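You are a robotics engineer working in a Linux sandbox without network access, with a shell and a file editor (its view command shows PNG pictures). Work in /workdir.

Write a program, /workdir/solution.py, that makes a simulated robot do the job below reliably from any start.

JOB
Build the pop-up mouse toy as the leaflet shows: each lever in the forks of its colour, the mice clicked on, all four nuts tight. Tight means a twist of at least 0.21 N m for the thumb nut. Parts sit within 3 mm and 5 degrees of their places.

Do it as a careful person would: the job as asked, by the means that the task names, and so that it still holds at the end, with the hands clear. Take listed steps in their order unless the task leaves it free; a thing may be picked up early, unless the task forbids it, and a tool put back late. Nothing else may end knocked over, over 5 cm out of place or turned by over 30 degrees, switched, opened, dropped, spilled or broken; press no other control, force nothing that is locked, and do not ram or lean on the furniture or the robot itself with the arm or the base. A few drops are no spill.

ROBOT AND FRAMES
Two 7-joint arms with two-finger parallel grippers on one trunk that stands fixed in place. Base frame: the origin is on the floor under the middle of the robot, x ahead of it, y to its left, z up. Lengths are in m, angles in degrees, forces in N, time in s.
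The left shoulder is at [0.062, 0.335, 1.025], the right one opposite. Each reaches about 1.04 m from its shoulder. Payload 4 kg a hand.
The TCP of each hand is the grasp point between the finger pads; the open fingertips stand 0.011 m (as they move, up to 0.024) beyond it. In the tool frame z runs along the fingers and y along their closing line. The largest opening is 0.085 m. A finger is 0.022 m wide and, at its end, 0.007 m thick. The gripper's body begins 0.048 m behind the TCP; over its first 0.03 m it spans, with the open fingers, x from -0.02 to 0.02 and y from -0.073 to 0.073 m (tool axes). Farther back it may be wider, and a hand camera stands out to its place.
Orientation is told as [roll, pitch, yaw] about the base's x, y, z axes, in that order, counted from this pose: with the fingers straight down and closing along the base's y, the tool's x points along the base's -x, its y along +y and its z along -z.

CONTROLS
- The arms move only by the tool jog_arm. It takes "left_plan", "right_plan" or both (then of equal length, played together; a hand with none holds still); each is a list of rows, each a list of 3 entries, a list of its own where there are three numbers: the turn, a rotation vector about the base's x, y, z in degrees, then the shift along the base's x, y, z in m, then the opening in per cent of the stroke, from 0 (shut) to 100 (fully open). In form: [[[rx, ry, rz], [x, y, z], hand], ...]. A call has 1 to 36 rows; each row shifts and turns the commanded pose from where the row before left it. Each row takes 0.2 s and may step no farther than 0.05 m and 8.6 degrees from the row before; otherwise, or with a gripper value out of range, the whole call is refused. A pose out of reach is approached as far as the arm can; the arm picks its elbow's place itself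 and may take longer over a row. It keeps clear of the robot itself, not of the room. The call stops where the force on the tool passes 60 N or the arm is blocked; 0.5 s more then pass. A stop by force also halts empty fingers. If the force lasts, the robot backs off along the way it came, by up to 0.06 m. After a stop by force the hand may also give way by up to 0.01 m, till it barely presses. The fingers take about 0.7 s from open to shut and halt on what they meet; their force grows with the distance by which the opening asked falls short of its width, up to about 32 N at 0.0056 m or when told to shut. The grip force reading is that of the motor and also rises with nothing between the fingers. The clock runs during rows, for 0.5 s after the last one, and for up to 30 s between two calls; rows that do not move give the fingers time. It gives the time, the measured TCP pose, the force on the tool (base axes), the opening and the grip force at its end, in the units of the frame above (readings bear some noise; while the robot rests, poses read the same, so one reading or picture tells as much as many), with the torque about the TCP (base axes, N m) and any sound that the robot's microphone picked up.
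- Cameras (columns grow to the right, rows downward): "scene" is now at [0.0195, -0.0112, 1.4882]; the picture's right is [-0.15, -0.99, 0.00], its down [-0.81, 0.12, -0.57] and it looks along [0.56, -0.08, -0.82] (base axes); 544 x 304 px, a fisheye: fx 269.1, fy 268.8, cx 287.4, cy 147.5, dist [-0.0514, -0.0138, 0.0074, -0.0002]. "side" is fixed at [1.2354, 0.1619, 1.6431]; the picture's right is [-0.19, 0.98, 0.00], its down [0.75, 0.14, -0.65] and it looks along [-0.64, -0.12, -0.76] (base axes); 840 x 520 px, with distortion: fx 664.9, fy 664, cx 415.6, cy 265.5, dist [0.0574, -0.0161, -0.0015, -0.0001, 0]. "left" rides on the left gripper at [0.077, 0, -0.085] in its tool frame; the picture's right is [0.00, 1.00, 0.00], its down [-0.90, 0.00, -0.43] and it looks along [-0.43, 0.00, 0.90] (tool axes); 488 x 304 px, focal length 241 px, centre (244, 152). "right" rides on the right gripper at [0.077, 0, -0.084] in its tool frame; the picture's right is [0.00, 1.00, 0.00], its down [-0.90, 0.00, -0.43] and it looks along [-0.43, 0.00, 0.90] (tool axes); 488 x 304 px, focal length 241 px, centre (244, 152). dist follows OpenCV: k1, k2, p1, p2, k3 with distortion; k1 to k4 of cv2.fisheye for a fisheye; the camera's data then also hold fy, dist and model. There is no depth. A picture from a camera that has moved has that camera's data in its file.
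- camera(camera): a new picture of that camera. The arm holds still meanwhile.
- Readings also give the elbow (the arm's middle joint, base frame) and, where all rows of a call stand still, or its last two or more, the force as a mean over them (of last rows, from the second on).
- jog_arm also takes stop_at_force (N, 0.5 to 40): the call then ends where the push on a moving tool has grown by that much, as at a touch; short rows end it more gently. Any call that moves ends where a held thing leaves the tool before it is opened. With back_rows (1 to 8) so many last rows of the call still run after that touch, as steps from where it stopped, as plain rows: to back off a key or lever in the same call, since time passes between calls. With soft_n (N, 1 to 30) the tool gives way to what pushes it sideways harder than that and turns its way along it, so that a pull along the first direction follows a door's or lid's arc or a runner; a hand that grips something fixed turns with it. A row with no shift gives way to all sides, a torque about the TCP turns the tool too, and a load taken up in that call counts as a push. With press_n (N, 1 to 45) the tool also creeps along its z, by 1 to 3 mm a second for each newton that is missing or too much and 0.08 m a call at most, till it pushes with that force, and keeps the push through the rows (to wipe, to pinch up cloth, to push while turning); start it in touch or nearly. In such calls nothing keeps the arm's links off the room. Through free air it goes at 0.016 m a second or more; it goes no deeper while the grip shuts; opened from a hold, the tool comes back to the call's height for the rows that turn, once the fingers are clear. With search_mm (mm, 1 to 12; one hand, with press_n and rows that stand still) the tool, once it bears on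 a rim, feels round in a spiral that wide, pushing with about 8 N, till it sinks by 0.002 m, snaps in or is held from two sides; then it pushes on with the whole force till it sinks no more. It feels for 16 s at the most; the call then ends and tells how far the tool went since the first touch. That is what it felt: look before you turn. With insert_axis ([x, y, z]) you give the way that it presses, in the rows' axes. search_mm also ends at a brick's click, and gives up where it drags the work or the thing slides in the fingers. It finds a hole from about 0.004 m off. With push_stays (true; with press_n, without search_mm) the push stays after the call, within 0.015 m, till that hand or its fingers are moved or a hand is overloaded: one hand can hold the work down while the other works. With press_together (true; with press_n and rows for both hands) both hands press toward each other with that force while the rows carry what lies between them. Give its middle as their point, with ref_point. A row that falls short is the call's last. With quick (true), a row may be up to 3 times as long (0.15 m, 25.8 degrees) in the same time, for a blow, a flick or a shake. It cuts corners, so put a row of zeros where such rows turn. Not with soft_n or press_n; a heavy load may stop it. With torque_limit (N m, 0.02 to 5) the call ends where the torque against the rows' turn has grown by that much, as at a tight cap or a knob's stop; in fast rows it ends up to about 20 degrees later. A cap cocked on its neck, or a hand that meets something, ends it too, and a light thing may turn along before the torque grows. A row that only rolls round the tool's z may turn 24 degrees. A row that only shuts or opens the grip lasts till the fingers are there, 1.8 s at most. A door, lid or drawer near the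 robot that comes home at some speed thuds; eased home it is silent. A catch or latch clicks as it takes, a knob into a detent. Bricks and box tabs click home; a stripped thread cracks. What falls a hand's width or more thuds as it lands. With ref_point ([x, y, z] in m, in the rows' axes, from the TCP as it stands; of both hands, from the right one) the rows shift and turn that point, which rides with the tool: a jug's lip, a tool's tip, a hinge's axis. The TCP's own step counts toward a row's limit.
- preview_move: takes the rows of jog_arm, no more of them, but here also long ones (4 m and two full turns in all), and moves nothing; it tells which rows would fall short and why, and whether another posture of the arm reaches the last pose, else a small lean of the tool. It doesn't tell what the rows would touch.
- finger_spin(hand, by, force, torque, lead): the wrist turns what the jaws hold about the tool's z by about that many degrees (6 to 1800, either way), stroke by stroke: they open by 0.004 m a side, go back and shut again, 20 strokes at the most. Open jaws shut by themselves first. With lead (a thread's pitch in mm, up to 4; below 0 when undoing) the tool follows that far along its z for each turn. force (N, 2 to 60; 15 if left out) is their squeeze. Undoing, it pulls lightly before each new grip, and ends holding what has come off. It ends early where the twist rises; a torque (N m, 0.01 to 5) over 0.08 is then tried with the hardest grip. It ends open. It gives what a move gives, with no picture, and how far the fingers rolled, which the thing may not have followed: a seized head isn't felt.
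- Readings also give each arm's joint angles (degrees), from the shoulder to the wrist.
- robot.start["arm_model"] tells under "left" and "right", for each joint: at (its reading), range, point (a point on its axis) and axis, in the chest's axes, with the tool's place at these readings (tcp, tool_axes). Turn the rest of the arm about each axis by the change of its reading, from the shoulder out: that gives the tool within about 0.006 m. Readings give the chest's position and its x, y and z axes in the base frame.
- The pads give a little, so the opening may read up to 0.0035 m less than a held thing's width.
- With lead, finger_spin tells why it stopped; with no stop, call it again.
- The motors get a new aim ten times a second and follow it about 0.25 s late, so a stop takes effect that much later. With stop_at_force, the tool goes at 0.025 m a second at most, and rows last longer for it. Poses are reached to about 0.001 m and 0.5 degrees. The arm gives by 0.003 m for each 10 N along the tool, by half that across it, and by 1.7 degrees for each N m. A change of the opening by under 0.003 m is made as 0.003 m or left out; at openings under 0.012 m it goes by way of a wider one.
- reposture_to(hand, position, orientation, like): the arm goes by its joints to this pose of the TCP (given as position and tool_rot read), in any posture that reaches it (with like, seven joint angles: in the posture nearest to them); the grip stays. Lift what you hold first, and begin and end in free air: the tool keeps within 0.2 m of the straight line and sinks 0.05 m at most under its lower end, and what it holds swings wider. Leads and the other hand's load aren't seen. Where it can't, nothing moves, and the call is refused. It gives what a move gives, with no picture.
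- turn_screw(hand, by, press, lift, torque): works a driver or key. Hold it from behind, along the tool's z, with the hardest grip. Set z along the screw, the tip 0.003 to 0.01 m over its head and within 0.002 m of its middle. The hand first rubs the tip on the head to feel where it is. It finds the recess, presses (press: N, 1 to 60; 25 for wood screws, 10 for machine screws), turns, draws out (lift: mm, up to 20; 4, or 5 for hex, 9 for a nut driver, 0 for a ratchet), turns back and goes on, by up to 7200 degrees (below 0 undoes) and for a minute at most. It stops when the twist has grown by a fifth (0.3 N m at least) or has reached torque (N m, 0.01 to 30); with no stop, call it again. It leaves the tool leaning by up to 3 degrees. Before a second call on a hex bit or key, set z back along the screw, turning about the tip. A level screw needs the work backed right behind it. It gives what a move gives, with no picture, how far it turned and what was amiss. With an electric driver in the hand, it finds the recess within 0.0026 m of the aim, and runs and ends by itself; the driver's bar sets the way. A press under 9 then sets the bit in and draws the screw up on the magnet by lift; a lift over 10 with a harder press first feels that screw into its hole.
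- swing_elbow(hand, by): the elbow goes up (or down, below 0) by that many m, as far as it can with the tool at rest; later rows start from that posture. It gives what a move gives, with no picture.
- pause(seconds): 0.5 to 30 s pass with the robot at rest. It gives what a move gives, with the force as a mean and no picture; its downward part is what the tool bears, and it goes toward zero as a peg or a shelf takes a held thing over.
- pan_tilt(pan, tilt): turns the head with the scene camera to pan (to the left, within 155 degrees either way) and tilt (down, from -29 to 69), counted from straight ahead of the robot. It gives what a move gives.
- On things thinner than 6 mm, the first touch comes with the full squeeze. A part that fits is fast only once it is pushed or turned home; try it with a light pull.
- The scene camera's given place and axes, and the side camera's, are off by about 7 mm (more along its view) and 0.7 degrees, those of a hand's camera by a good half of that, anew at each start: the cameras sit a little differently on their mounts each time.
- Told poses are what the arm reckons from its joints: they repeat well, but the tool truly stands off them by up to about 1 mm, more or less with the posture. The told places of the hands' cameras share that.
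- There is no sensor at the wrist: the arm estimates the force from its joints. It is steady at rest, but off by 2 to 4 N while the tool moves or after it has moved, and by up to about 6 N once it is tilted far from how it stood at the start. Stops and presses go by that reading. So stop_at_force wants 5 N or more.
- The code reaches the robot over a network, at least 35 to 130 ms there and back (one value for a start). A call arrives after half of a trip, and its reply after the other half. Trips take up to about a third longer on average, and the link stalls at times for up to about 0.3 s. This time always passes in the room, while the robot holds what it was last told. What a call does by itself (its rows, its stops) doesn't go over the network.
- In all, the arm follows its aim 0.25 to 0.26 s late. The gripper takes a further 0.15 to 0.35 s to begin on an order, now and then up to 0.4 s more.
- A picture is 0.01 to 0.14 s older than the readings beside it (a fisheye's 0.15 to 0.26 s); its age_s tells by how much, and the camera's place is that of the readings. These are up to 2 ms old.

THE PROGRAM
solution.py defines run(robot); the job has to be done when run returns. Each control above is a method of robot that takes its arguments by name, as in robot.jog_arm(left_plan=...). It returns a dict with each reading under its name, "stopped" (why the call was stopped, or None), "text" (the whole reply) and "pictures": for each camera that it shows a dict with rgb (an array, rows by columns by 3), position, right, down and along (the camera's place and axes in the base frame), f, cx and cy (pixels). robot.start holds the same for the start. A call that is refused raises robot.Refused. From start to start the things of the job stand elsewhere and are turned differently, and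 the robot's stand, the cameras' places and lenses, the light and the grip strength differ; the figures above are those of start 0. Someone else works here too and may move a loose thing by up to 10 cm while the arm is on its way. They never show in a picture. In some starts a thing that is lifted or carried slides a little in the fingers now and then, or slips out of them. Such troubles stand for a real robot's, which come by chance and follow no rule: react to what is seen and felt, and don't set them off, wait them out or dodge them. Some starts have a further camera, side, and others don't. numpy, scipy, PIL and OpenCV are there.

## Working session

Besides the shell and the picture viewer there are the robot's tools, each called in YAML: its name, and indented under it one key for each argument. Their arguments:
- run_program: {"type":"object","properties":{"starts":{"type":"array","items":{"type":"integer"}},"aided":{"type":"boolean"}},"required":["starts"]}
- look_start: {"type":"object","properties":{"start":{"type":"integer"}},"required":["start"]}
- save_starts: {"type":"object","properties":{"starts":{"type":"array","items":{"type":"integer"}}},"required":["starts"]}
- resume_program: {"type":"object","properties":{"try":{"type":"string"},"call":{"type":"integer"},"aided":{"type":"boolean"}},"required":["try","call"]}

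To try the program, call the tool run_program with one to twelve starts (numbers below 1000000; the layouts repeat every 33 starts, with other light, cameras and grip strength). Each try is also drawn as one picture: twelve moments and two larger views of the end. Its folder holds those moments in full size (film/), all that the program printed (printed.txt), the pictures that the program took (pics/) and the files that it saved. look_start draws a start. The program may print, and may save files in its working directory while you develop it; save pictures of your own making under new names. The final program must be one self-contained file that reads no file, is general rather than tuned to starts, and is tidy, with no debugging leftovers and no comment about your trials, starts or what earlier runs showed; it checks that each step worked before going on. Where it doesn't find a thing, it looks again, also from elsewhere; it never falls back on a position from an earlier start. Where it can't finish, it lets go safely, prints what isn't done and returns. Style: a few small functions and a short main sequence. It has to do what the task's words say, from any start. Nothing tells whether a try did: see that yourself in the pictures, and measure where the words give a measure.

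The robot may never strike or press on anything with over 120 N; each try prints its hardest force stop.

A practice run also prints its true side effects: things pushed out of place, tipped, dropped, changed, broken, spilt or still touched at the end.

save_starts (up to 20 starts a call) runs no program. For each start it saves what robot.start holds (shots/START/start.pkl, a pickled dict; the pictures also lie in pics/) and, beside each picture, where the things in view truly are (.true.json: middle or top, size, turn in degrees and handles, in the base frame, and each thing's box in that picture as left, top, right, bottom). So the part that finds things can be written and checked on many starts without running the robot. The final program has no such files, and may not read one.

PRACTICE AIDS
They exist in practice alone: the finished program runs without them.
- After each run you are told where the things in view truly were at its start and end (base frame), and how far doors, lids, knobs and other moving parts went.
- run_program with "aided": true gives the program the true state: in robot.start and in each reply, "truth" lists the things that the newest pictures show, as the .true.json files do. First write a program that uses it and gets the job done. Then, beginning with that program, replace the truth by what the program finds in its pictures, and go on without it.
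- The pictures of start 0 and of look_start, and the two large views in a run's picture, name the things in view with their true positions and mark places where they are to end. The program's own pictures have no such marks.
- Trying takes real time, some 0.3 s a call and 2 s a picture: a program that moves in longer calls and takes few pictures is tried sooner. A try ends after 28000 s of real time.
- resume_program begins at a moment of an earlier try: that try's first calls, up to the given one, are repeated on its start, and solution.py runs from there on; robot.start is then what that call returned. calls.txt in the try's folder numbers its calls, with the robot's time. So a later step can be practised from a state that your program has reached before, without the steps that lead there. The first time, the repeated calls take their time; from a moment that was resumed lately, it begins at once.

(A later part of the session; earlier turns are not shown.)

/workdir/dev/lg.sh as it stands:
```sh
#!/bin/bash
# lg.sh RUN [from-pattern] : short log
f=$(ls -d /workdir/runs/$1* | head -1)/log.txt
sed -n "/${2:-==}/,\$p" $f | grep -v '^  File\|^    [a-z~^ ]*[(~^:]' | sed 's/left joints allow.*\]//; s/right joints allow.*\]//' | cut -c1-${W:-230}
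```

```bash
cd /workdir && cat src/e_arm* src/f_bench*
```

```text
# ---------------------------------------------------------------- the arms
class Mishap(Exception):
    """A step went wrong; a new try may mend it."""


class Arm:
    UPPER, FORE, WRIST, REACH = 0.421, 0.3145, 0.3095, 0.726
    OVERHEAD = TABLE + 0.11  # nothing but the leaflet stands this high

    def __init__(self, robot, side):
        self.robot, self.side, self.sign = robot, side, 1 if side == "left" else -1
        self.shoulder = np.array([0.061, 0.332 * self.sign, 1.025])
        self.home = hand((0.40, 0.56 * self.sign, 1.0), 180 + 25 * self.sign)
        self.reading = robot.start
        self.aim, self.opening = self.tool, 85
        self.fix, self.gains = None, None
        self.held, self.hold, self.origin, self.width = None, None, None, 0

    @property
    def tool(self):
        roll, pitch, yaw = self.reading[f"{self.side}_tool_rot"]
        return pose(self.reading[f"{self.side}_position"], z=yaw, y=pitch, x=roll) @ pose(y=180)

    @property
    def gap(self):
        return self.reading[f"{self.side}_finger_gap"] / MM

    def effort(self, T, lift=0.04):
        """How awkward each of these tool poses is; endless if it, or the pose so much higher, is out of reach."""
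        x, z = T[..., :3, 0], T[..., :3, 2]
        wrist = T[..., :3, 3] - self.WRIST * z - self.shoulder
        span, raised = norm(wrist, axis=-1), norm(wrist + lift * UP, axis=-1)
        side = unit(np.cross(UP, wrist))
        bend = np.arccos(np.clip((span ** 2 + self.FORE ** 2 - self.UPPER ** 2) / (2 * span * self.FORE), -1, 1))[..., None]
        forearm = np.cos(bend) * unit(wrist) + np.sin(bend) * np.cross(side, unit(wrist))
        hinge = unit(np.cross(forearm, z))
        q5, q6 = angle(hinge, side), angle(forearm, z)
        q7, lean = angle(x, np.cross(z, hinge)), angle(z, -UP)
        twist = np.abs(wrap(heading(self.upright(T)) - heading(wrist)))
        easy = (span > 0.28) & (raised < self.REACH) & (q5 < 95) & (q6 > 12) & (q6 < 112) & (np.maximum(q7, twist) < 160)
        cost = (lean / 22) ** 2 + (q5 / 60) ** 2 + (q7 / 120) ** 4 + np.maximum(raised - 0.70, 0) / 0.015
        return np.where(easy, cost, np.inf)

    @staticmethod
    def upright(T):
        """The tool's x once the tool is swung to point straight down."""
        x, z = T[..., :3, 0], T[..., :3, 2]
        return x + x[..., 2:] / (1.000001 - z[..., 2:]) * (z - UP)

    def split(self, T):
        """A pose as place, swing from the vertical and twist, the last counted without passing the wrist's stop."""
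        swing = unit(np.cross(-UP, T[:3, 2])) * angle(-UP, T[:3, 2])
        bearing = heading(T[:3, 3] - self.WRIST * T[:3, 2] - self.shoulder)
        return np.r_[T[:3, 3], swing, bearing + wrap(heading(self.upright(T)) - bearing)]

    def between(self, A, B):
        a, b = self.split(A), self.split(B)
        count = int(max(norm(b[:3] - a[:3]) / 0.008, norm(b[3:] - a[3:]) / 1.3)) + 2
        return [turned(hand(v[:3], v[6] + 180), v[3:6], v[:3]) for v in np.linspace(a, b, count)[1:]]

    def lowest(self, T):
        points = hand_solid(round(self.opening or self.gap)).corners
        if self.held:
            points = np.vstack([points, moved(inv(self.hold), self.held.shape.corners)])
        return moved(T, points)[:, 2].min()

    def aloft(self, T):
        """The pose raised clear of the table's things."""
        return self.raised(T, max(self.OVERHEAD - self.lowest(T), 0))

    def raised(self, T, by):
        """The pose so much higher, and drawn in if it is then out of reach."""
        T = shifted(T, UP * by)
        wrist = T[:3, 3] - self.WRIST * T[:3, 2] - self.shoulder
        excess = max(norm(wrist[:2]) - np.sqrt(self.REACH ** 2 - wrist[2] ** 2), 0)
        return shifted(T, -excess * unit(wrist * [1, 1, 0]))

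    def call(self, control, **options):
        self.reading = getattr(self.robot, control)(**options)
        if self.held:
            self.held.pose = self.tool @ inv(self.hold)
            self.held.fast |= "heard: snap" in self.reading["text"]
        return self.reading["stopped"]

    def follow(self, legs, step=0.047, rest=0, **options):
        """Runs along chains of poses; gives the reason if the arm stopped on the way."""
        rows, percent = [], round(self.opening / 0.85, 1)
        for leg in legs:
            for T, after in zip(leg, leg[1:] + [None]):
                if after is None or norm((after - self.aim)[:3, 3]) > step or norm(turn_between(self.aim, after)) > 8.2:
                    count = int(max(norm((T - self.aim)[:3, 3]) / step, norm(turn_between(self.aim, T)) / 8.2) - 1e-6) + 1
                    for left in range(count, 0, -1):
                        turn, shift = (turn_between(self.aim, T) / left).round(1), ((T - self.aim)[:3, 3] / left).round(4)
                        self.aim = shifted(turned(self.aim, turn, self.aim[:3, 3]), shift)
                        rows.append([turn.tolist(), shift.tolist(), percent])
        rows += [[[0, 0, 0], [0, 0, 0], percent]] * rest
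        stopped = None
        while rows and not stopped:
            stopped = self.call("jog_arm", **{f"{self.side}_plan": rows[:36]}, **options)
            rows = rows[36:]
        off, turn = (self.tool - self.aim)[:3, 3], turn_between(self.aim, self.tool)
        if stopped or norm(off) > 0.004 or norm(turn) > 2.5:
            self.aim = self.tool
        elif not options:
            self.aim = shifted(turned(self.aim, 0.4 * turn, self.aim[:3, 3]), 0.4 * off)
        return stopped

    def move(self, T, **options):
        return self.follow([self.between(self.aim, T)], **options)

    def travel(self, T):
        """Goes to a pose over the tops of the things."""
        start, end = self.aloft(self.aim), self.aloft(T)
        legs = [self.between(self.aim, start), [self.aloft(P) for P in self.between(start, end)], self.between(end, T)]
        stopped = self.follow(legs, rest=1)
        if stopped or norm((self.tool - T)[:3, 3]) > 0.005 or norm(turn_between(self.tool, T)) > 3:
            raise Mishap(stopped or f"the {self.side} arm fell short")

    def rise(self, by):
        return self.move(self.raised(self.aim, by), step=0.02, rest=1)

    def over(self, T):
        return (self.tool - T)[2, 3]

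    def push(self, depth, force):
        """Goes straight down by so much, or until it takes this force."""
        return self.move(shifted(self.tool, -UP * depth), step=np.clip(depth / 15, 0.001, 0.003), stop_at_force=force)

    def set_opening(self, opening):
        self.opening = min(opening, 85)
        self.follow([], rest=3)

    def straighten(self):
        """Goes home by the joints, elbow up."""
        self.move(self.aloft(self.aim))
        self.call("reposture_to", hand=self.side, position=self.home[:3, 3].tolist(), orientation=[0, 0, 25 * self.sign - 180 * self.sign],
                  like=[-34 * self.sign, 20, 0, 90, 0, 70, 0])
        self.aim = self.tool

    def park(self):
        if norm((self.aim - self.home)[:3, 3]) > 0.01:
            self.travel(self.home)

    def picture(self):
        return self.robot.camera(camera=self.side)["pictures"][self.side]

    def view(self, picture, tool):
        return View(picture, camera_frame(picture) @ self.fix, self.gains, tool, round(self.gap))

    def look(self):
        return self.view(self.picture(), self.tool)

    def sweep(self):
        """Views from above of this arm's half of the table."""
        self.opening, pictures, tools = 85, [], []
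        for row, x in enumerate((0.42, 0.58, 0.74)):
            for y in (0.5, 0.3, 0.1)[::(-1) ** row]:
                self.travel(hand((x, y * self.sign, 0.97), 180, 25))
                pictures.append(self.picture())
                tools.append(self.tool)
        self.park()
        if self.fix is None:
            self.fix, self.gains = calibrate(pictures, tools)
        return [self.view(picture, tool) for picture, tool in zip(pictures, tools)]


# ---------------------------------------------------------------- the bench: what is where, and how to get at it
class Bench:
    def __init__(self, robot):
        self.arms = [Arm(robot, "left"), Arm(robot, "right")]
        self.base, self.trays, self.leaflet = None, [], []
        self.loose, self.seated = [], {}
        self.clutter = None
        self.slide = np.zeros(3)  # how far the base has yet to be drawn
        self.shunned = []  # tool poses at which something went wrong

    @property
    def things(self):
        return [*self.leaflet, *self.trays, *filter(None, [self.base]), *self.seated.values(), *self.loose]

    def screens(self, thing, view):
        return screens([t for t in self.things if t is not thing], thing.shape, thing.pose, [view])

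    def use(self, arm):
        for other in self.arms:
            if other is not arm:
                other.park()

    def set_base(self, T):
        for thing in [*self.seated.values(), *(t for t in self.loose if t.fast)]:
            thing.pose = T @ inv(self.base.pose) @ thing.pose
        self.base = Thing(BASE, T)

    def survey(self):
        """Looks over the whole table and finds all that is not yet built in."""
        views = []
        for arm in self.arms:
            self.use(arm)
            views += arm.sweep()
        top, before = Map(views, (0.34, -0.7), (1.02, 0.7)), self.things
        self.loose = [t for t in self.loose if t.fast]

        def find(kind, count, known):
            return top.find(kind, count, known, [t.pose for t in before if t.kind is kind and t not in known])

        self.leaflet = find(LEAFLET, 1, []) or self.leaflet
        for leaflet in self.leaflet:
            leaflet.shape = LEAFLET_ROOM
        trays = find(RACK, 1, [])
        self.trays = trays + find(TRAY, 1, trays)
        bases = find(BASE, 1, [*self.leaflet, *self.seated.values()])
        if not bases or len(self.trays) < 2:
            raise Mishap("the base or a tray is not to be seen")
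        self.set_base(bases[0].pose)
        for kind in (BOARD, *LEVERS, NUT, SPACER, MOUSE):
            count = sum(seat.kind is kind for step in STEPS for seat in step) - sum(t.kind is kind for t in self.things)
            self.loose += find(kind, count, self.things) if count else []
        self.clutter = cKDTree(top.clutter(self.things))

    def floor(self, points):
        """The height of the table or of a tray's floor under the points."""
        on_tray = [(np.abs(moved(inv(tray.pose), points)[..., :2]) < (0.145, 0.135)).all(-1) for tray in self.trays]
        return TABLE + 5 * MM * np.any(on_tray, 0)

    def obstacles(self, *without):
        return cKDTree(np.vstack([t.cloud for t in self.things if t not in without]))

    def clearance(self, T, opening, obstacles):
        """How far the hand at this pose stays from the table and the obstacles."""
        solid = hand_solid(round(opening))
        corners = moved(T, solid.corners)
        points = moved(inv(T), obstacles.data[obstacles.query_ball_point(moved(T, (0, 0, -0.07)), 0.15)])
        close = points[(np.abs(points[:, 1]) < 0.085) & (points[:, 2] < 0.035)]
        return min((corners[:, 2] - self.floor(corners)).min() + 2 * MM, solid.distance(close).min(initial=0.02))

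    def risk(self, T, hold, obstacles):
        """The cost of the hand's nearness to things at this pose."""
        room = self.clearance(T, hold.width + 6, obstacles)
        if room < 1.5 * MM:
            return np.inf
        shunned = sum(norm((T - S)[:3, 3]) < 0.015 and norm(turn_between(T, S)) < 25 for S in self.shunned)
        near_clutter = self.clutter.query(moved(T, hand_solid(hold.width + 6).corners))[0].min() < 0.008
        return max(6 - room / MM, 0) ** 2 / 8 + 2 * shunned + 2 * near_clutter

    def site(self):
        """Points over the ground that the toy needs, on its way and at its end."""
        ground = moved(self.base.pose, box(np.linspace(-105, 69, 19), np.linspace(-120, 120, 25), [0]))
        return cKDTree(np.vstack([ground + k * self.slide for k in (0, 0.5, 1)])[:, :2])

    def stops(self, part, attitudes):
        """Free poses, within the ground that the trays span, where a part can be set down for a while."""
        span = ConvexHull(np.vstack([t.cloud[:, :2] for t in self.trays]))
        spots = box(range(340, 1020, 4), range(-700, 700, 4), [0])
        points = self.obstacles(part).data
        busy = cKDTree(points[points[:, 2] > TABLE + 8 * MM, :2])
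        room = np.min([busy.query(spots[:, :2], distance_upper_bound=0.05)[0].clip(0, 0.05), self.site().query(spots[:, :2])[0] - 0.02,
                       0.02 - (spots[:, :2] @ span.equations[:, :2].T + span.equations[:, 2]).max(1)], 0)
        free, poses = spots[room > 0.015], []
        for T in (part.kind.resting(turn @ A, np.zeros(3)) for A in attitudes for turn in circle(30)):
            cells = (free[:, None, :2] + moved(T, part.shape.cloud[::len(part.shape.cloud) // 40])[:, :2] - spots[0, :2]) / (4 * MM)
            least = sample(room.reshape(170, 350).astype(np.float32), cells[..., ::-1]).min(1)
            merit = np.where(least > 0.012, least.clip(0, 0.035) - 0.05 * free[:, 0], -np.inf)
            for _ in range(12):
                if np.isfinite(merit.max(initial=-np.inf)):
                    spot = free[merit.argmax()]
                    merit[norm(free - spot, axis=1) < 0.05] = -np.inf
                    poses.append(shifted(T, spot + UP * self.floor(spot)))
        return poses

    def plan(self, part, goals=None, lean=60):
        """The first move of the cheapest chain that takes a part to one of the goals, or else to any free spot."""
        kind, obstacles = part.kind, self.obstacles(part)
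        starts = stances(part)
        upright = self.stops(part, [pose()]) if kind not in (BASE, BOARD) else []
        lying = self.stops(part, [aim for aim, _ in starts]) if angle(part.pose[:3, 2], UP) > 45 and kind not in LEVERS else []
        stops, ends = (upright + lying, goals) if goals else (lying, upright)
        nodes = np.array([aim for aim, _ in starts] + stops + ends)
        first, last = len(starts), len(starts) + len(stops)
        tools, rough = nodes[:, None] @ kind.tools, np.array([hold.rough for hold in kind.holds])
        cost = np.array([arm.effort(tools) for arm in self.arms]) + rough
        cost[:, angle(tools[..., :3, 2], -UP) > np.where(np.arange(len(nodes)) < last, 56, lean)[:, None]] = np.inf
        cost[:, last:, rough > 0] += np.inf if goals else 0
        cost[:, :first] += [norm((tools[:first] - arm.aim)[..., :3, :], axis=(-1, -2)) / 3 for arm in self.arms]
        cost[:, :first] += np.array([norm(turn_between(aim, part.pose)) / 20 * (kind in LEVERS) for aim, _ in starts])[:, None]
        checked = set()
        while True:
            chain = cheapest_chain(cost, first, last)
            if not chain:
                raise Mishap(f"no way to move the {kind.name}")
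            fresh = {(node, hold) for _, start, end, hold in chain for node in (start, end)} - checked
            if not fresh:
                arm, start, end, hold = chain[0]
                return Move(self.arms[arm], kind.holds[hold].width, tools[start, hold], starts[start][1], nodes[end], tools[end, hold], end >= last)
            for node, hold in fresh:
                cost[:, node, hold] += self.risk(tools[node, hold], kind.holds[hold], obstacles)
            checked |= fresh


Move = namedtuple("Move", "arm width pick held target put final")


def cheapest_chain(cost, first, last, toll=5.0):
    """Moves (arm, from, to, hold) from a node before first to one from last on; cost is by arm, node and hold."""
    togo = np.where(np.arange(cost.shape[1]) < last, np.inf, 0)
    for _ in range(4):
        put = cost + togo[:, None]
        pick = cost + put.min(1)[:, None]
        togo[first:last] = pick[:, first:last].min((0, 2)) + toll
    chain, node = [], pick[:, :first].min((0, 2)).argmin()
    while node < last and np.isfinite(pick[:, node].min()):
        arm, hold = np.unravel_index(pick[:, node].argmin(), pick[:, node].shape)
        chain.append((arm, node, put[arm, :, hold].argmin(), hold))
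        node = chain[-1][2]
    return chain


def stances(part):
    """Pairs of poses: one to aim a grip at, and the one that the part has once the fingers have shut."""
    T, kind = part.pose, part.kind
    tilt = angle(T[:3, 2], UP)
    if kind in LEVERS:
        roll = np.degrees(np.arctan2(T[2, 1], T[2, 2]))
        return [(P, P) for P in (T @ pose(x=-np.clip(roll, -most, most)) for most in ((0, 10, 20, 30) if abs(roll) > 3 else (3,)))]
    if kind is MOUSE and tilt > 30:
        waist = pose(moved(T, mm(0, 0, 10)), z=heading(T[:3, 2]))
        return [(waist @ pose(y=min(tilt, 80)) @ pose(mm(0, 0, -10)), waist @ pose(y=tilt) @ pose(mm(0, 0, -10)))]
    if kind is SPACER and tilt > 30:
        ends = [pose(T[:3, 3], z=heading(end), y=angle(end, UP)) for end in (T[:3, 2], -T[:3, 2])]
        return [(P @ pose(mm(0, 0, 9), y=-5) @ pose(mm(0, 0, -9)), P) for P in ends]
    return [(T, T)]
```

```bash
cd /workdir && cat src/g_job*; cat dev/build.sh dev/hooks.py dev/sh.sh; ls dev runs
```

```text
# ---------------------------------------------------------------- looking closely
def levelled(T):
    return pose(T[:3, 3], z=heading(T[:3, 0]))


def see_base(bench, view):
    """Finds the base anew in a close view."""
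    guess = levelled(bench.base.pose)
    guess[2, 3] = TABLE
    others = bench.screens(bench.base, view)
    seen = settle(BASE, [guess], [view], others, play=2)
    if seen.score < SURE:
        raise Mishap("the base has moved")
    bench.set_base(seen.pose)


def see_part(bench, part, view):
    """Finds a loose part anew in a close view, flat on its floor if the view allows that."""
    kind, floor = part.kind, bench.floor(part.middle)
    others = bench.screens(part, view)
    guesses = [part.pose] + [kind.resting(T, np.r_[part.middle[:2], floor]) for T in kind.rests if kind is MOUSE]
    seen = settle(kind, guesses, [view], others, lift=1)
    flat = levelled(seen.pose) if angle(seen.pose[:3, 2], UP) < 9 else seen.pose
    flat = kind.resting(flat, np.r_[seen.middle[:2], floor])
    if abs((flat - seen.pose)[2, 3]) < 4 * MM:
        sight = seen.middle - view.eye
        flat = shifted(flat, sight * [1, 1, 0] * (flat - seen.pose)[2, 3] / sight[2])
        flat = fit(kind.shape, flat, [view], (3, 3, 0.1, 0.3, 0.3, 5), others, (2, 1.5, 1.2))
        score = likeness(kind.shape, flat, [view], others)[0]
        if score > seen.score - 0.03:
            seen = Thing(kind, flat, score)
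    if seen.score < SURE:
        raise Mishap(f"the {kind.name} is not where it was")
    part.pose = seen.pose


def see_held(arm, view):
    """Measures how the part sits in the fingers."""
    part, tool = arm.held, arm.tool
    roll = 4 if part.kind is MOUSE else 0.7
    about, axes = moved(tool, mm(0, 0, 18)), tool[:3, :3]
    starts = [shifted(turned(part.pose, axes[:, 1] * pitch, about), -UP * sag * MM) for sag, pitch in product((0, 3, 6), (0, -6, 6))]
    fits = [fit(part.shape, T, [view], (1, 0.5, 1, 0.7, 1.5, roll), about=about, axes=axes) for T in starts]
    scores = [likeness(part.shape, T, [view])[0] - 0.02 * (k > 0) for k, T in enumerate(fits)]
    if max(scores) < 0.8 * SURE:
        raise Mishap(f"the {part.kind.name} sits askew in the fingers")
    part.pose = fits[np.argmax(scores)]
    arm.hold = inv(part.pose) @ tool


# ---------------------------------------------------------------- taking and setting down
def perch(bench, arm, T):
    """A pose over T from which the open hand can look without touching anything."""
    obstacles = bench.obstacles()
    for height in np.arange(0.05, 0.15, 0.01):
        P = arm.raised(T, height)
        if bench.clearance(P, 85, obstacles) > 0.012 - 1e-6 or height > 0.135:
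            return P


def elbow_room(bench, part, T, width):
    """The opening with which the fingers pass a part and keep off its neighbours."""
    obstacles = bench.obstacles(part)
    room = min(bench.clearance(T, width + 6, obstacles), 3 * MM) - 0.3 * MM
    return max(opening for opening in range(width + 6, width + 15, 2) if bench.clearance(T, opening, obstacles) > room)


def take(bench, part, goals=None, lean=60):
    """Looks at a part and grips it; gives the move that it was gripped for."""
    move = bench.plan(part, goals, lean)
    for _ in range(4):
        arm, aimed = move.arm, move.pick
        bench.use(arm)
        arm.opening = 85
        bench.shunned.append(aimed)
        arm.travel(perch(bench, arm, aimed))
        see_part(bench, part, arm.look())
        bench.shunned.pop()
        move = bench.plan(part, goals, lean)
        if move.arm is arm and norm((move.pick - aimed)[:3, 3]) < 0.025 and norm(turn_between(aimed, move.pick)) < 35:
            break
    else:
        raise Mishap(f"no steady view of the {part.kind.name}")
    grip(bench, arm, part, move.pick, move.width)
    arm.held, arm.hold, arm.origin = part, inv(move.held) @ move.pick, move.pick
    return move


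def grip(bench, arm, part, T, width):
    bench.shunned.append(T)
    arm.opening, arm.width = elbow_room(bench, part, T, width), width
    arm.move(arm.raised(T, max((arm.aim - T)[2, 3], 0.03)), rest=3)
    arm.move(shifted(T, UP * 0.025), step=0.02)
    if arm.move(T, step=0.004, stop_at_force=7):
        if (arm.tool - T)[2, 3] > 3 * MM:
            raise Mishap(f"the fingers met something beside the {part.kind.name}")
        arm.rise(1.5 * MM)
    arm.set_opening(0)
    if not -5 < arm.gap - width < 3.5:
        raise Mishap(f"the fingers missed the {part.kind.name}")
    bench.shunned.pop()


def carry(arm, T):
    arm.travel(T)
    if arm.gap < arm.width - 6:
        raise Mishap(f"the {arm.held.kind.name} slipped out")


def let_go(bench, arm):
    part, arm.held = arm.held, None
    arm.set_opening(elbow_room(bench, part, arm.tool, arm.width))
    arm.rise(0.035)


def set_down(bench, arm, target, T):
    """Sets the held part on a free spot, with the tool near T."""
    part = arm.held
    bottom = moved(T @ inv(arm.hold), part.shape.corners)[:, 2].min()
    T = shifted(T, UP * (bench.floor(target[:3, 3]) + 0.3 * MM - bottom))
    carry(arm, arm.raised(T, 0.03))
    if arm.move(T, step=0.003, stop_at_force=6):
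        arm.rise(1 * MM)
    let_go(bench, arm)
    part.pose = target


def fetch(bench, part, goals=None, lean=60):
    """Takes a part with a hold that suits one of the goals, changing the hold on the table if need be."""
    for _ in range(5):
        move = take(bench, part, goals, lean)
        if move.final:
            return move
        set_down(bench, move.arm, move.target, move.put)
    raise Mishap(f"the {part.kind.name} does not come right")


def put_aside(bench, part):
    move = fetch(bench, part)
    set_down(bench, move.arm, move.target, move.put)


# ---------------------------------------------------------------- the steps of the leaflet
TORQUE = 0.3  # N m, for the nuts
GIVE = 0.3 * MM  # how far the arm gives for each newton
FEELERS = [moved(turn, mm(r, 0, 0)) for r, step in ((0, 360), (1.5, 60), (2.9, 30)) for turn in circle(step)]


def nearest(poses, T):
    return min(poses, key=lambda P: norm(P - T))


def seat_poses(bench, seat):
    place = bench.seated[seat.on].pose @ inv(seat.on.pose) if seat.on else bench.base.pose
    return [place @ seat.pose @ turn for turn in seat.turns]


def make_room(bench):
    """Clears the toy's ground, and draws the base near enough for the hands to stand upright over its studs."""
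    def reached(shift):
        def easy(seat, arms):
            tools = np.array([shifted(T, shift + UP * seat.entry) for T in seat_poses(bench, seat)])[:, None] @ seat.kind.tools
            tools = tools[angle(tools[..., :3, 2], -UP) < 3]
            return min(arm.effort(tools, 0.035).min() for arm in arms) < 1.8
        return all(easy(seat, bench.arms) for seat in STEPS[4]) and easy(STEPS[3][0], bench.arms[1:])

    shifts = [mm(-x, 0, 0) for x in range(0, 180, 5)]
    bench.slide = next((shift for shift in shifts if reached(shift)), shifts[-1])
    if bench.slide.any():
        bench.slide += mm(-8, 0, 0)
    for part in sorted(bench.loose, key=lambda part: -part.middle[2]):
        margin = 0.004 if part.kind in (*LEVERS, BOARD) else 0.018
        behind = moved(inv(bench.base.pose), part.middle)[0] > 0.07 and bench.slide[0] < -0.02
        if bench.site().query(part.cloud[:, :2])[0].min() < margin and not behind and part.kind is not BOARD:
            put_aside(bench, part)
    if bench.slide.any():
        draw_base(bench)


def draw_base(bench):
    move = bench.plan(bench.base, [shifted(bench.base.pose, bench.slide)])
    arm, hold = move.arm, inv(bench.base.pose) @ move.pick
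    bench.use(arm)
    arm.opening = 85
    arm.travel(arm.aloft(move.pick))
    see_base(bench, arm.look())
    grip(bench, arm, bench.base, bench.base.pose @ hold, move.width)
    arm.move(shifted(arm.aim, bench.slide), step=0.008, rest=1)
    bench.set_base(levelled(arm.tool @ inv(hold)))
    arm.set_opening(move.width + 6)
    arm.move(arm.aloft(arm.aim), step=0.02)
    arm.set_opening(85)
    see_base(bench, arm.look())
    bench.slide = np.zeros(3)


def see_mounted(bench, part, seat, view):
    """Measures how a part lies in the play of its seat."""
    local = inv(bench.base.pose) @ part.pose
    guess = bench.base.pose @ pose(np.r_[local[:2, 3], seat.pose[2, 3]], z=heading(local[:3, 0]))
    return fit(part.shape, guess, [view], (1, 1, 0.02, 0.02, 0.02, 2), bench.screens(part, view), (2, 1.5, 1.2), axes=guess[:3, :3])


def line_up(bench, arm, seat, target):
    """Brings the held part over its seat by sight; gives the tool's pose for the seated part."""
    carry(arm, arm.aloft(shifted(target @ arm.hold, UP * (seat.entry + 0.012))))
    for _ in range(3):
        view = arm.look()
        see_held(arm, view)
        see_base(bench, view)
        if seat.on:
            bench.seated[seat.on].pose = see_mounted(bench, bench.seated[seat.on], seat.on, view)
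        T = nearest(seat_poses(bench, seat), target) @ arm.hold
        hover = shifted(T, UP * (seat.entry + 0.012))
        if norm((hover - arm.tool)[:3, 3]) < 0.012:
            break
        arm.move(hover, step=0.02, rest=1)
    return T


def lower(arm, seat, T):
    """Lowers the held part into its seat; where it catches at the mouth, feels round for the way in."""
    for offset in FEELERS:
        arm.move(shifted(T, offset + UP * (seat.entry + 0.004)), step=0.01, rest=1)
        arm.move(shifted(T, offset + UP * max(seat.entry - 0.02, -MM)), step=0.0015, stop_at_force=6)
        if arm.over(T) < seat.bite:
            return
    raise Mishap(f"the {seat.name} does not go in")


def slide_home(bench, arm, seat, T):
    for force in (7, 9, 12, 15):
        if arm.over(T) > 1.5 * MM:
            arm.push(arm.over(T) + 0.5 * MM, force)
    let_go(bench, arm)


def click_home(bench, arm, seat, T):
    """Pushes a mouse on, harder each time, until it clicks; what the grip cannot push, the shut fingertips do."""
    part, forces = arm.held, [14, 18, 22, 26]
    arm.move(shifted(T, (arm.tool - T)[:3, 3]))
    while forces and not part.fast:
        arm.push(arm.over(T) + forces[0] * GIVE, forces.pop(0))
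    nose = moved(T @ inv(arm.hold), mm(0, 0, 27.5))
    let_go(bench, arm)
    if not part.fast:
        T = shifted(T, nose - moved(T, mm(0, 0, fingertip(0))))
        arm.set_opening(0)
        arm.held, arm.hold = part, inv(part.pose) @ T
        arm.move(shifted(T, UP * 0.012), step=0.01, rest=1)
        for force in (25, 32, 40):
            if not part.fast:
                arm.push(arm.over(T) + force * GIVE, force)
        arm.held = None
        arm.rise(0.02)


def screw_home(bench, arm, seat, T):
    part = arm.held
    for _ in range(5):
        stopped = arm.call("finger_spin", hand=arm.side, by=1800, lead=1.25, torque=TORQUE)
        arm.aim = arm.tool
        if stopped or arm.over(T) < -2 * MM:
            break
    part.fast = "torque" in (stopped or "")
    let_go(bench, arm)


def misfit(bench, part, seat):
    """How far a part is from its seat: across and up (m), and turned (degrees)."""
    off = inv(nearest(seat_poses(bench, seat), part.pose)) @ part.pose
    return norm(off[:2, 3]), off[2, 3], angle(off[:3, 2], UP) if seat.kind in (SPACER, NUT) else norm(turn_between(np.eye(4), off))


def inspect(bench, arm, part, seat):
    """Looks at a part that was just fitted; tells whether it sits as it should."""
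    arm.opening = 85
    arm.move(perch(bench, arm, shifted(arm.aim, -UP * 0.035)), rest=3)
    view = arm.look()
    see_base(bench, view)
    part.pose = nearest(seat_poses(bench, seat), part.pose)
    guesses = [shifted(part.pose, UP * k * seat.entry) for k in (0, 0.5, 1)]
    seen = settle(part.kind, guesses, [view], bench.screens(part, view), play=1.5, lift=1.5)
    part.pose = seen.pose
    if seen.score < SURE:
        raise Mishap(f"the {seat.name} is not to be seen in its place")
    across, up, turn = misfit(bench, part, seat)
    if max(across, up) > 3 * MM or turn > 4 or part.kind in (MOUSE, NUT) and not part.fast:
        return False
    part.pose = see_mounted(bench, part, seat, view)
    return True


def build(bench, seat, finish):
    """Brings a part of the right kind to a seat and fits it there."""
    parts = [part for part in bench.loose if part.kind is seat.kind]
    if not parts:
        raise Mishap(f"no {seat.kind.name} is to be seen")
    part = min(parts, key=lambda part: norm(part.middle - moved(bench.base.pose, seat.pose[:3, 3])))
    if part.kind is MOUSE and angle(part.pose[:3, 2], UP) > 30:
        put_aside(bench, part)
    for _ in range(3):
        goals, (across, up, _) = seat_poses(bench, seat), misfit(bench, part, seat)
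        threaded = part.kind in (MOUSE, SPACER, NUT) and across < 4 * MM and up < seat.entry
        move = fetch(bench, part, [nearest(goals, part.pose)] if threaded else goals, seat.lean)
        arm, T = move.arm, move.put
        if not threaded:
            T = line_up(bench, arm, seat, move.target)
            lower(arm, seat, T)
        finish(bench, arm, seat, T)
        if inspect(bench, arm, part, seat):
            bench.loose.remove(part)
            bench.seated[seat] = part
            return
    raise Mishap(f"the {seat.name} does not sit right")


def assemble(bench):
    make_room(bench)
    for step, finish in zip(STEPS, (slide_home, click_home, slide_home, slide_home, screw_home)):
        for seat in step:
            if seat not in bench.seated:
                build(bench, seat, finish)


def clear_hands(bench):
    """Puts back what a hand still holds, and takes both hands home."""
    for arm in sorted(bench.arms, key=lambda arm: -norm(arm.aim - arm.home)):
        if arm.held and arm.gap > arm.width - 6:
            set_down(bench, arm, arm.origin @ inv(arm.hold), arm.origin)
        arm.held = None
        arm.set_opening(max(arm.opening, arm.width + 6))
        arm.straighten()


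def run(robot):
    bench = Bench(robot)
    for _ in range(10):
        try:
            clear_hands(bench)
            bench.survey()
            assemble(bench)
            break
        except (Mishap, robot.Refused) as trouble:
            print(f"Starting over from the last good step: {trouble}.")
    clear_hands(bench)
    undone = [seat.name for step in STEPS for seat in step if seat not in bench.seated]
    print("Not fitted: " + ", ".join(undone) if undone else "The toy is built.")
#!/bin/bash
# build.sh [final | RUNDIR CALL] [extra.py]
cd /workdir; cat src/[a-z]_*.py > solution.py
if [ "$1" != final ]; then
  cat dev/hooks.py >> solution.py
  if [ -n "$2" ]; then python -c "
import pickle,base64,sys
rec,sts=pickle.load(open('$1/rec.pkl','rb')); lk={e[1]:e for e in rec if e[0]=='look'}
st=(*sts[$2],None) if $2 in sts else (lk[$2][5],None,(lk[$2][2],lk[$2][3],lk[$2][4],lk[$2][6],lk[$2][7]))
print('RESUME=',base64.b64encode(pickle.dumps(st)))" >> solution.py; else echo 'RESUME=None' >> solution.py; fi
  [ -n "$3" ] && cat $3 >> solution.py
fi
python -m py_compile solution.py && wc -l solution.py


# ======================= development hooks (not in the final program)
import pickle, base64, time, traceback, sys
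_LOG = open('log.txt', 'w'); _REC = []; _N = dict(call=0, pic=0, t=0.0, truth=None); _STATES = {}
_KINDS = {k.name: k for k in [BASE, *LEVERS, MOUSE, SPACER, BOARD, NUT, RACK, TRAY, LEAFLET]}
_SEATS = {s.name: s for st in STEPS for s in st}
def _log(*a): print(*a, file=_LOG, flush=True)
def _f(v, n=1): return '[' + ' '.join(f'{x:.{n}f}' for x in v) + ']'
def _six(T): return _f(np.r_[T[:3, 3] * 1000, Rotation.from_matrix(T[:3, :3]).as_euler('xyz', degrees=True)])
class _Proxy:
    def __init__(s, r): s.r = r; s.start = r.start; s.Refused = r.Refused
    def __getattr__(s, name):
        def f(**o):
            _N['call'] += 1
            try: r = getattr(s.r, name)(**o)
            except s.r.Refused as e: _log(f"  #{_N['call']} {name} REFUSED {e}"); raise
            _N['t'] = r.get('t', _N['t'])
            if name == 'camera':
                _N['pic'] += 1; _N['truth'] = r.get('truth'); _REC.append(('pic', _N['call'], {k: v for k, v in r['pictures'][o['camera']].items() if k != 'rgb'}, r.get('truth')))
                return r
            side = o.get('hand') or ('left' if 'left_plan' in o else 'right'); plan = o.get(side + '_plan')
            op = {k: v for k, v in o.items() if not k.endswith('_plan') and k not in ('hand', 'position', 'orientation', 'like')}
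            txt = ' | '.join(l for l in r['text'].split('\n') if l.strip() and not l.startswith(('left_', 'right_', 't:', 'chest', 'head', 'truth', 'stopped in', 'left joints', 'right joints')))[:400]
            _log(f"  #{_N['call']} t{_N['t']:.0f} {name[:6]} {side[0]} {len(plan) if plan else ''} {op or ''} p{_f(np.array(r[side+'_position'])*1000)} r{_f(r[side+'_tool_rot'])} F{_f(r[side+'_wrist_force'])} M{_f(r[side+'_moment'],2)} g{r[side+'_finger_gap']*1000:.1f} q{_f(r[side+'_joint angles'],0)} {('STOP ' + str(r['stopped']).replace(': the force on the tool changed by as much as was asked', ' touch').replace('stopped in ', '').split('; the commanded')[0]) if r['stopped'] else ''} {txt}")
            return r
        return f
def _snap(b):
    return dict(things=[(t.kind.name, t.pose.copy(), next((s.name for s, p in b.seated.items() if p is t), None)) for t in b.things],
                arms=[(a.fix, a.gains, a.aim.copy(), a.opening, a.reading if False else None) for a in b.arms], slide=b.slide.copy(), call=_N['call'])
def _restore(b, st, clutter=None):
    b.leaflet, b.trays, b.loose, b.seated = [], [], [], {}
    for n, T, seat in st['things']:
        t = Thing(_KINDS[n], T)
        if t.kind is LEAFLET: t.shape = LEAFLET_ROOM; b.leaflet.append(t)
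        elif t.kind in (RACK, TRAY): b.trays.append(t)
        elif t.kind is BASE: b.base = t
        elif seat: b.seated[_SEATS[seat]] = t
        else: b.loose.append(t)
    for a, (fix, gains, aim, opening, _) in zip(b.arms, st['arms']): a.fix, a.gains, a.aim, a.opening = fix, gains, aim, opening
    b.slide = st['slide']; b.clutter = cKDTree(np.zeros((1, 3)) if clutter is None or not len(clutter) else clutter)
def _vs(thing):
    n = {'base': 'toy base', 'mouse': 'mouse head', 'spacer': 'wooden spacer', 'board': 'cheese board', 'nut': 'thumb nut'}.get(thing.kind.name, thing.kind.name.replace('lever', 'paddle lever'))
    c = [t for t in _N['truth'] or [] if t['name'] == n]
    if not c: return ''
    t = min(c, key=lambda t: norm(np.array(t['centre']) - thing.middle))
    return f"err{_f((thing.middle - t['centre']) * 1000)} yaw{wrap(heading(thing.pose[:3, 0]) - 90 - t['yaw']):.1f} tilt {angle(thing.pose[:3, 2], UP):.1f}/{t['tilt']}"
_B = [None]
def _wrap(name, before=None, after=None, owner=None):
    f = getattr(owner, name) if owner else globals()[name]
    def g(*a, **k):
        x = before(*a, **k) if before else None; t0 = time.process_time()
        try: r = f(*a, **k)
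        except Mishap as e: _log(f'!! {name}: {type(e).__name__} {e}'); raise
        if after: after(r, x, time.process_time() - t0, *a, **k)
        return r
    setattr(owner, name, g) if owner else globals().__setitem__(name, g)
def _d(A, B): return f"d{_f((B - A)[:3, 3] * 1000)}{_f(turn_between(A, B))}"
_wrap('__init__', after=lambda r, x, dt, b, robot: _B.__setitem__(0, b), owner=Bench)
_wrap('look', after=lambda v, x, dt, a: _REC.append(('look', _N['call'], a.side, a.tool, a.gap, _snap(_B[0]), a.held and _B[0].things.index(a.held), a.hold)), owner=Arm)
_wrap('view', after=lambda v, x, dt, a, p, tool: _REC.append(('view', _N['call'], a.side, tool, a.gap, v.frame, a.gains, list(p['position']))), owner=Arm)
_wrap('survey', before=lambda b: _log('== survey'), after=lambda r, x, dt, b: _log(f'survey {dt:.0f}s', '; '.join(f'{t.kind.name} {t.score:.2f} {_six(t.pose)}' for t in b.things)), owner=Bench)
_wrap('plan', after=lambda m, x, dt, b, part, *a: _log(f"plan {dt:.1f}s {part.kind.name} {m.arm.side} w{m.width} pick {_six(m.pick)} lean {angle(m.pick[:3,2],-UP):.0f} put {_six(m.put)} lean {angle(m.put[:3,2],-UP):.0f} final {m.final}"), owner=Bench)
_wrap('settle', after=lambda r, x, dt, kind, g, views, *a, **k: len(views) == 1 and _log(f'    settle {kind.name} {r.score:.2f} {dt:.1f}s'))
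_wrap('see_base', before=lambda b, v: b.base.pose, after=lambda r, x, dt, b, v: _log(f'see_base {_six(b.base.pose)} {_d(x, b.base.pose)} {_vs(b.base)}'))
_wrap('see_part', before=lambda b, p, v: p.pose, after=lambda r, x, dt, b, p, v: _log(f'see_part {p.kind.name} {_six(p.pose)} {_d(x, p.pose)} {_vs(p)}'))
_wrap('see_held', before=lambda a, v: a.held.pose, after=lambda r, x, dt, a, v: _log(f'see_held {_six(a.held.pose)} {_d(x, a.held.pose)} score {likeness(a.held.shape, a.held.pose, [v])[0]:.2f} {_vs(a.held)}'))
_wrap('misfit', after=lambda r, x, dt, b, p, s: r[0] < .02 and _log(f'misfit {s.name} {_six(inv(b.base.pose @ s.pose) @ p.pose)} across {r[0]*1000:.1f} up {r[1]*1000:.1f} turn {r[2]:.1f} fast {p.fast} {_vs(p)}'))
_wrap('inspect', after=lambda r, x, dt, b, a, p, s: _log(f'inspect {s.name} {r}'))
_wrap('see_mounted', after=lambda r, x, dt, b, p, s, v: _log(f'see_mounted {s.name} {_six(inv(b.base.pose @ s.pose) @ r)} {_vs(Thing(p.kind, r))}'))
_wrap('over', after=lambda r, x, dt, a, T: _N.get('over') != _N['call'] and (_N.__setitem__('over', _N['call']), _log(f'over {a.held and a.held.kind.name} {_f((a.tool - T)[:3, 3] * 1000)}')), owner=Arm)
def _mark(b, name):
    _STATES[_N['call']] = (_snap(b), b.clutter.data); _log(f"== {name} (state at call {_N['call']}, t{_N['t']:.0f})")
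_wrap('build', before=lambda b, s, *a: _mark(b, s.name))
_wrap('make_room', before=lambda b: _mark(b, 'make_room'))
for _n in ('clear_hands', 'take', 'grip', 'set_down', 'line_up', 'let_go', 'draw_base', 'lower', 'slide_home', 'click_home', 'screw_home'): _wrap(_n, before=lambda *a, _n=_n, **k: _log('-', _n))
_run = run
def run(robot):
    try:
        if RESUME:
            st, cl, lk = pickle.loads(base64.b64decode(RESUME)); _N['call'] = st['call']
            b = Bench(_Proxy(robot)); _restore(b, st, cl)
            rd = robot.pause(seconds=0.5); _N['call'] += 1
            for a in b.arms:
                a.reading = rd
                if lk and a.side == lk[0] and lk[3] is not None: a.held, a.hold, a.width, a.origin = b.things[lk[3]], lk[4], round(lk[2]), None
            resume(b)
        else: _run(_Proxy(robot))
    except BaseException: _log(traceback.format_exc()); print(traceback.format_exc()[-200:])
    finally: pickle.dump((_REC, _STATES), open('rec.pkl', 'wb')); _log(f"END t{_N['t']:.0f} calls {_N['call']} pics {_N['pic']} cpu {time.process_time():.0f}")
def resume(bench):
    global Bench
    cls = Bench; Bench = lambda robot: bench
    ch, sv = clear_hands, cls.survey
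    def once(b): globals()['clear_hands'] = ch
    def once2(): del bench.survey
    globals()['clear_hands'] = once; bench.survey = once2
    _run(bench.arms[0].robot)
#!/bin/bash
# sh.sh RUN [from] : log without the plain moves
W=400 /workdir/dev/lg.sh "$1" "${2:-==}" | sed 's/ q\[[^]]*\]//; s/ M\[[^]]*\]//; s/{.stop_at_force.: \([0-9]*\)}/f\1/; s/jog_ar //; s/; the commanded pose.*//' | grep -v '^    settle' | awk '!/^  #/ || /STOP|heard|REFUSED|finger/ || ENVIRON["A"]' | cut -c1-${W:-200}
dev:
ba.py
base.py
bias.py
bias2.py
build.sh
cal2.npy
cal2b.npy
crop.py
fing.py
fingE.npy
fingW.npy
hooks.py
lg.sh
lib.py
m1.py
m2.py
measure.py
mont.py
old_geom.py
ortho.py
q1.py
q2.py
q3.py
q4.py
q5.py
q6.py
q7.py
q8.py
q9.py
rec.py
refine.py
sh.sh
surv.py
tab.py
up.py
world100.pkl
world101.pkl
world104.pkl
world107.pkl
world110.pkl
world119.pkl
world122.pkl
world123.pkl
world125.pkl
world128.pkl
world129.pkl
world131.pkl

runs:
002_start1
004_start0
005_start2
006_start30
007_start99
008_start100
008_start101
008_start104
008_start107
008_start110
008_start119
008_start122
008_start123
008_start125
008_start128
008_start129
008_start131
009_start101
010_start101
011_start100
011_start101
011_start104
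012_start104
013_start104
014_start101
015_start101
016_start132
016_start133
016_start134
016_start135
016_start136
016_start137
```

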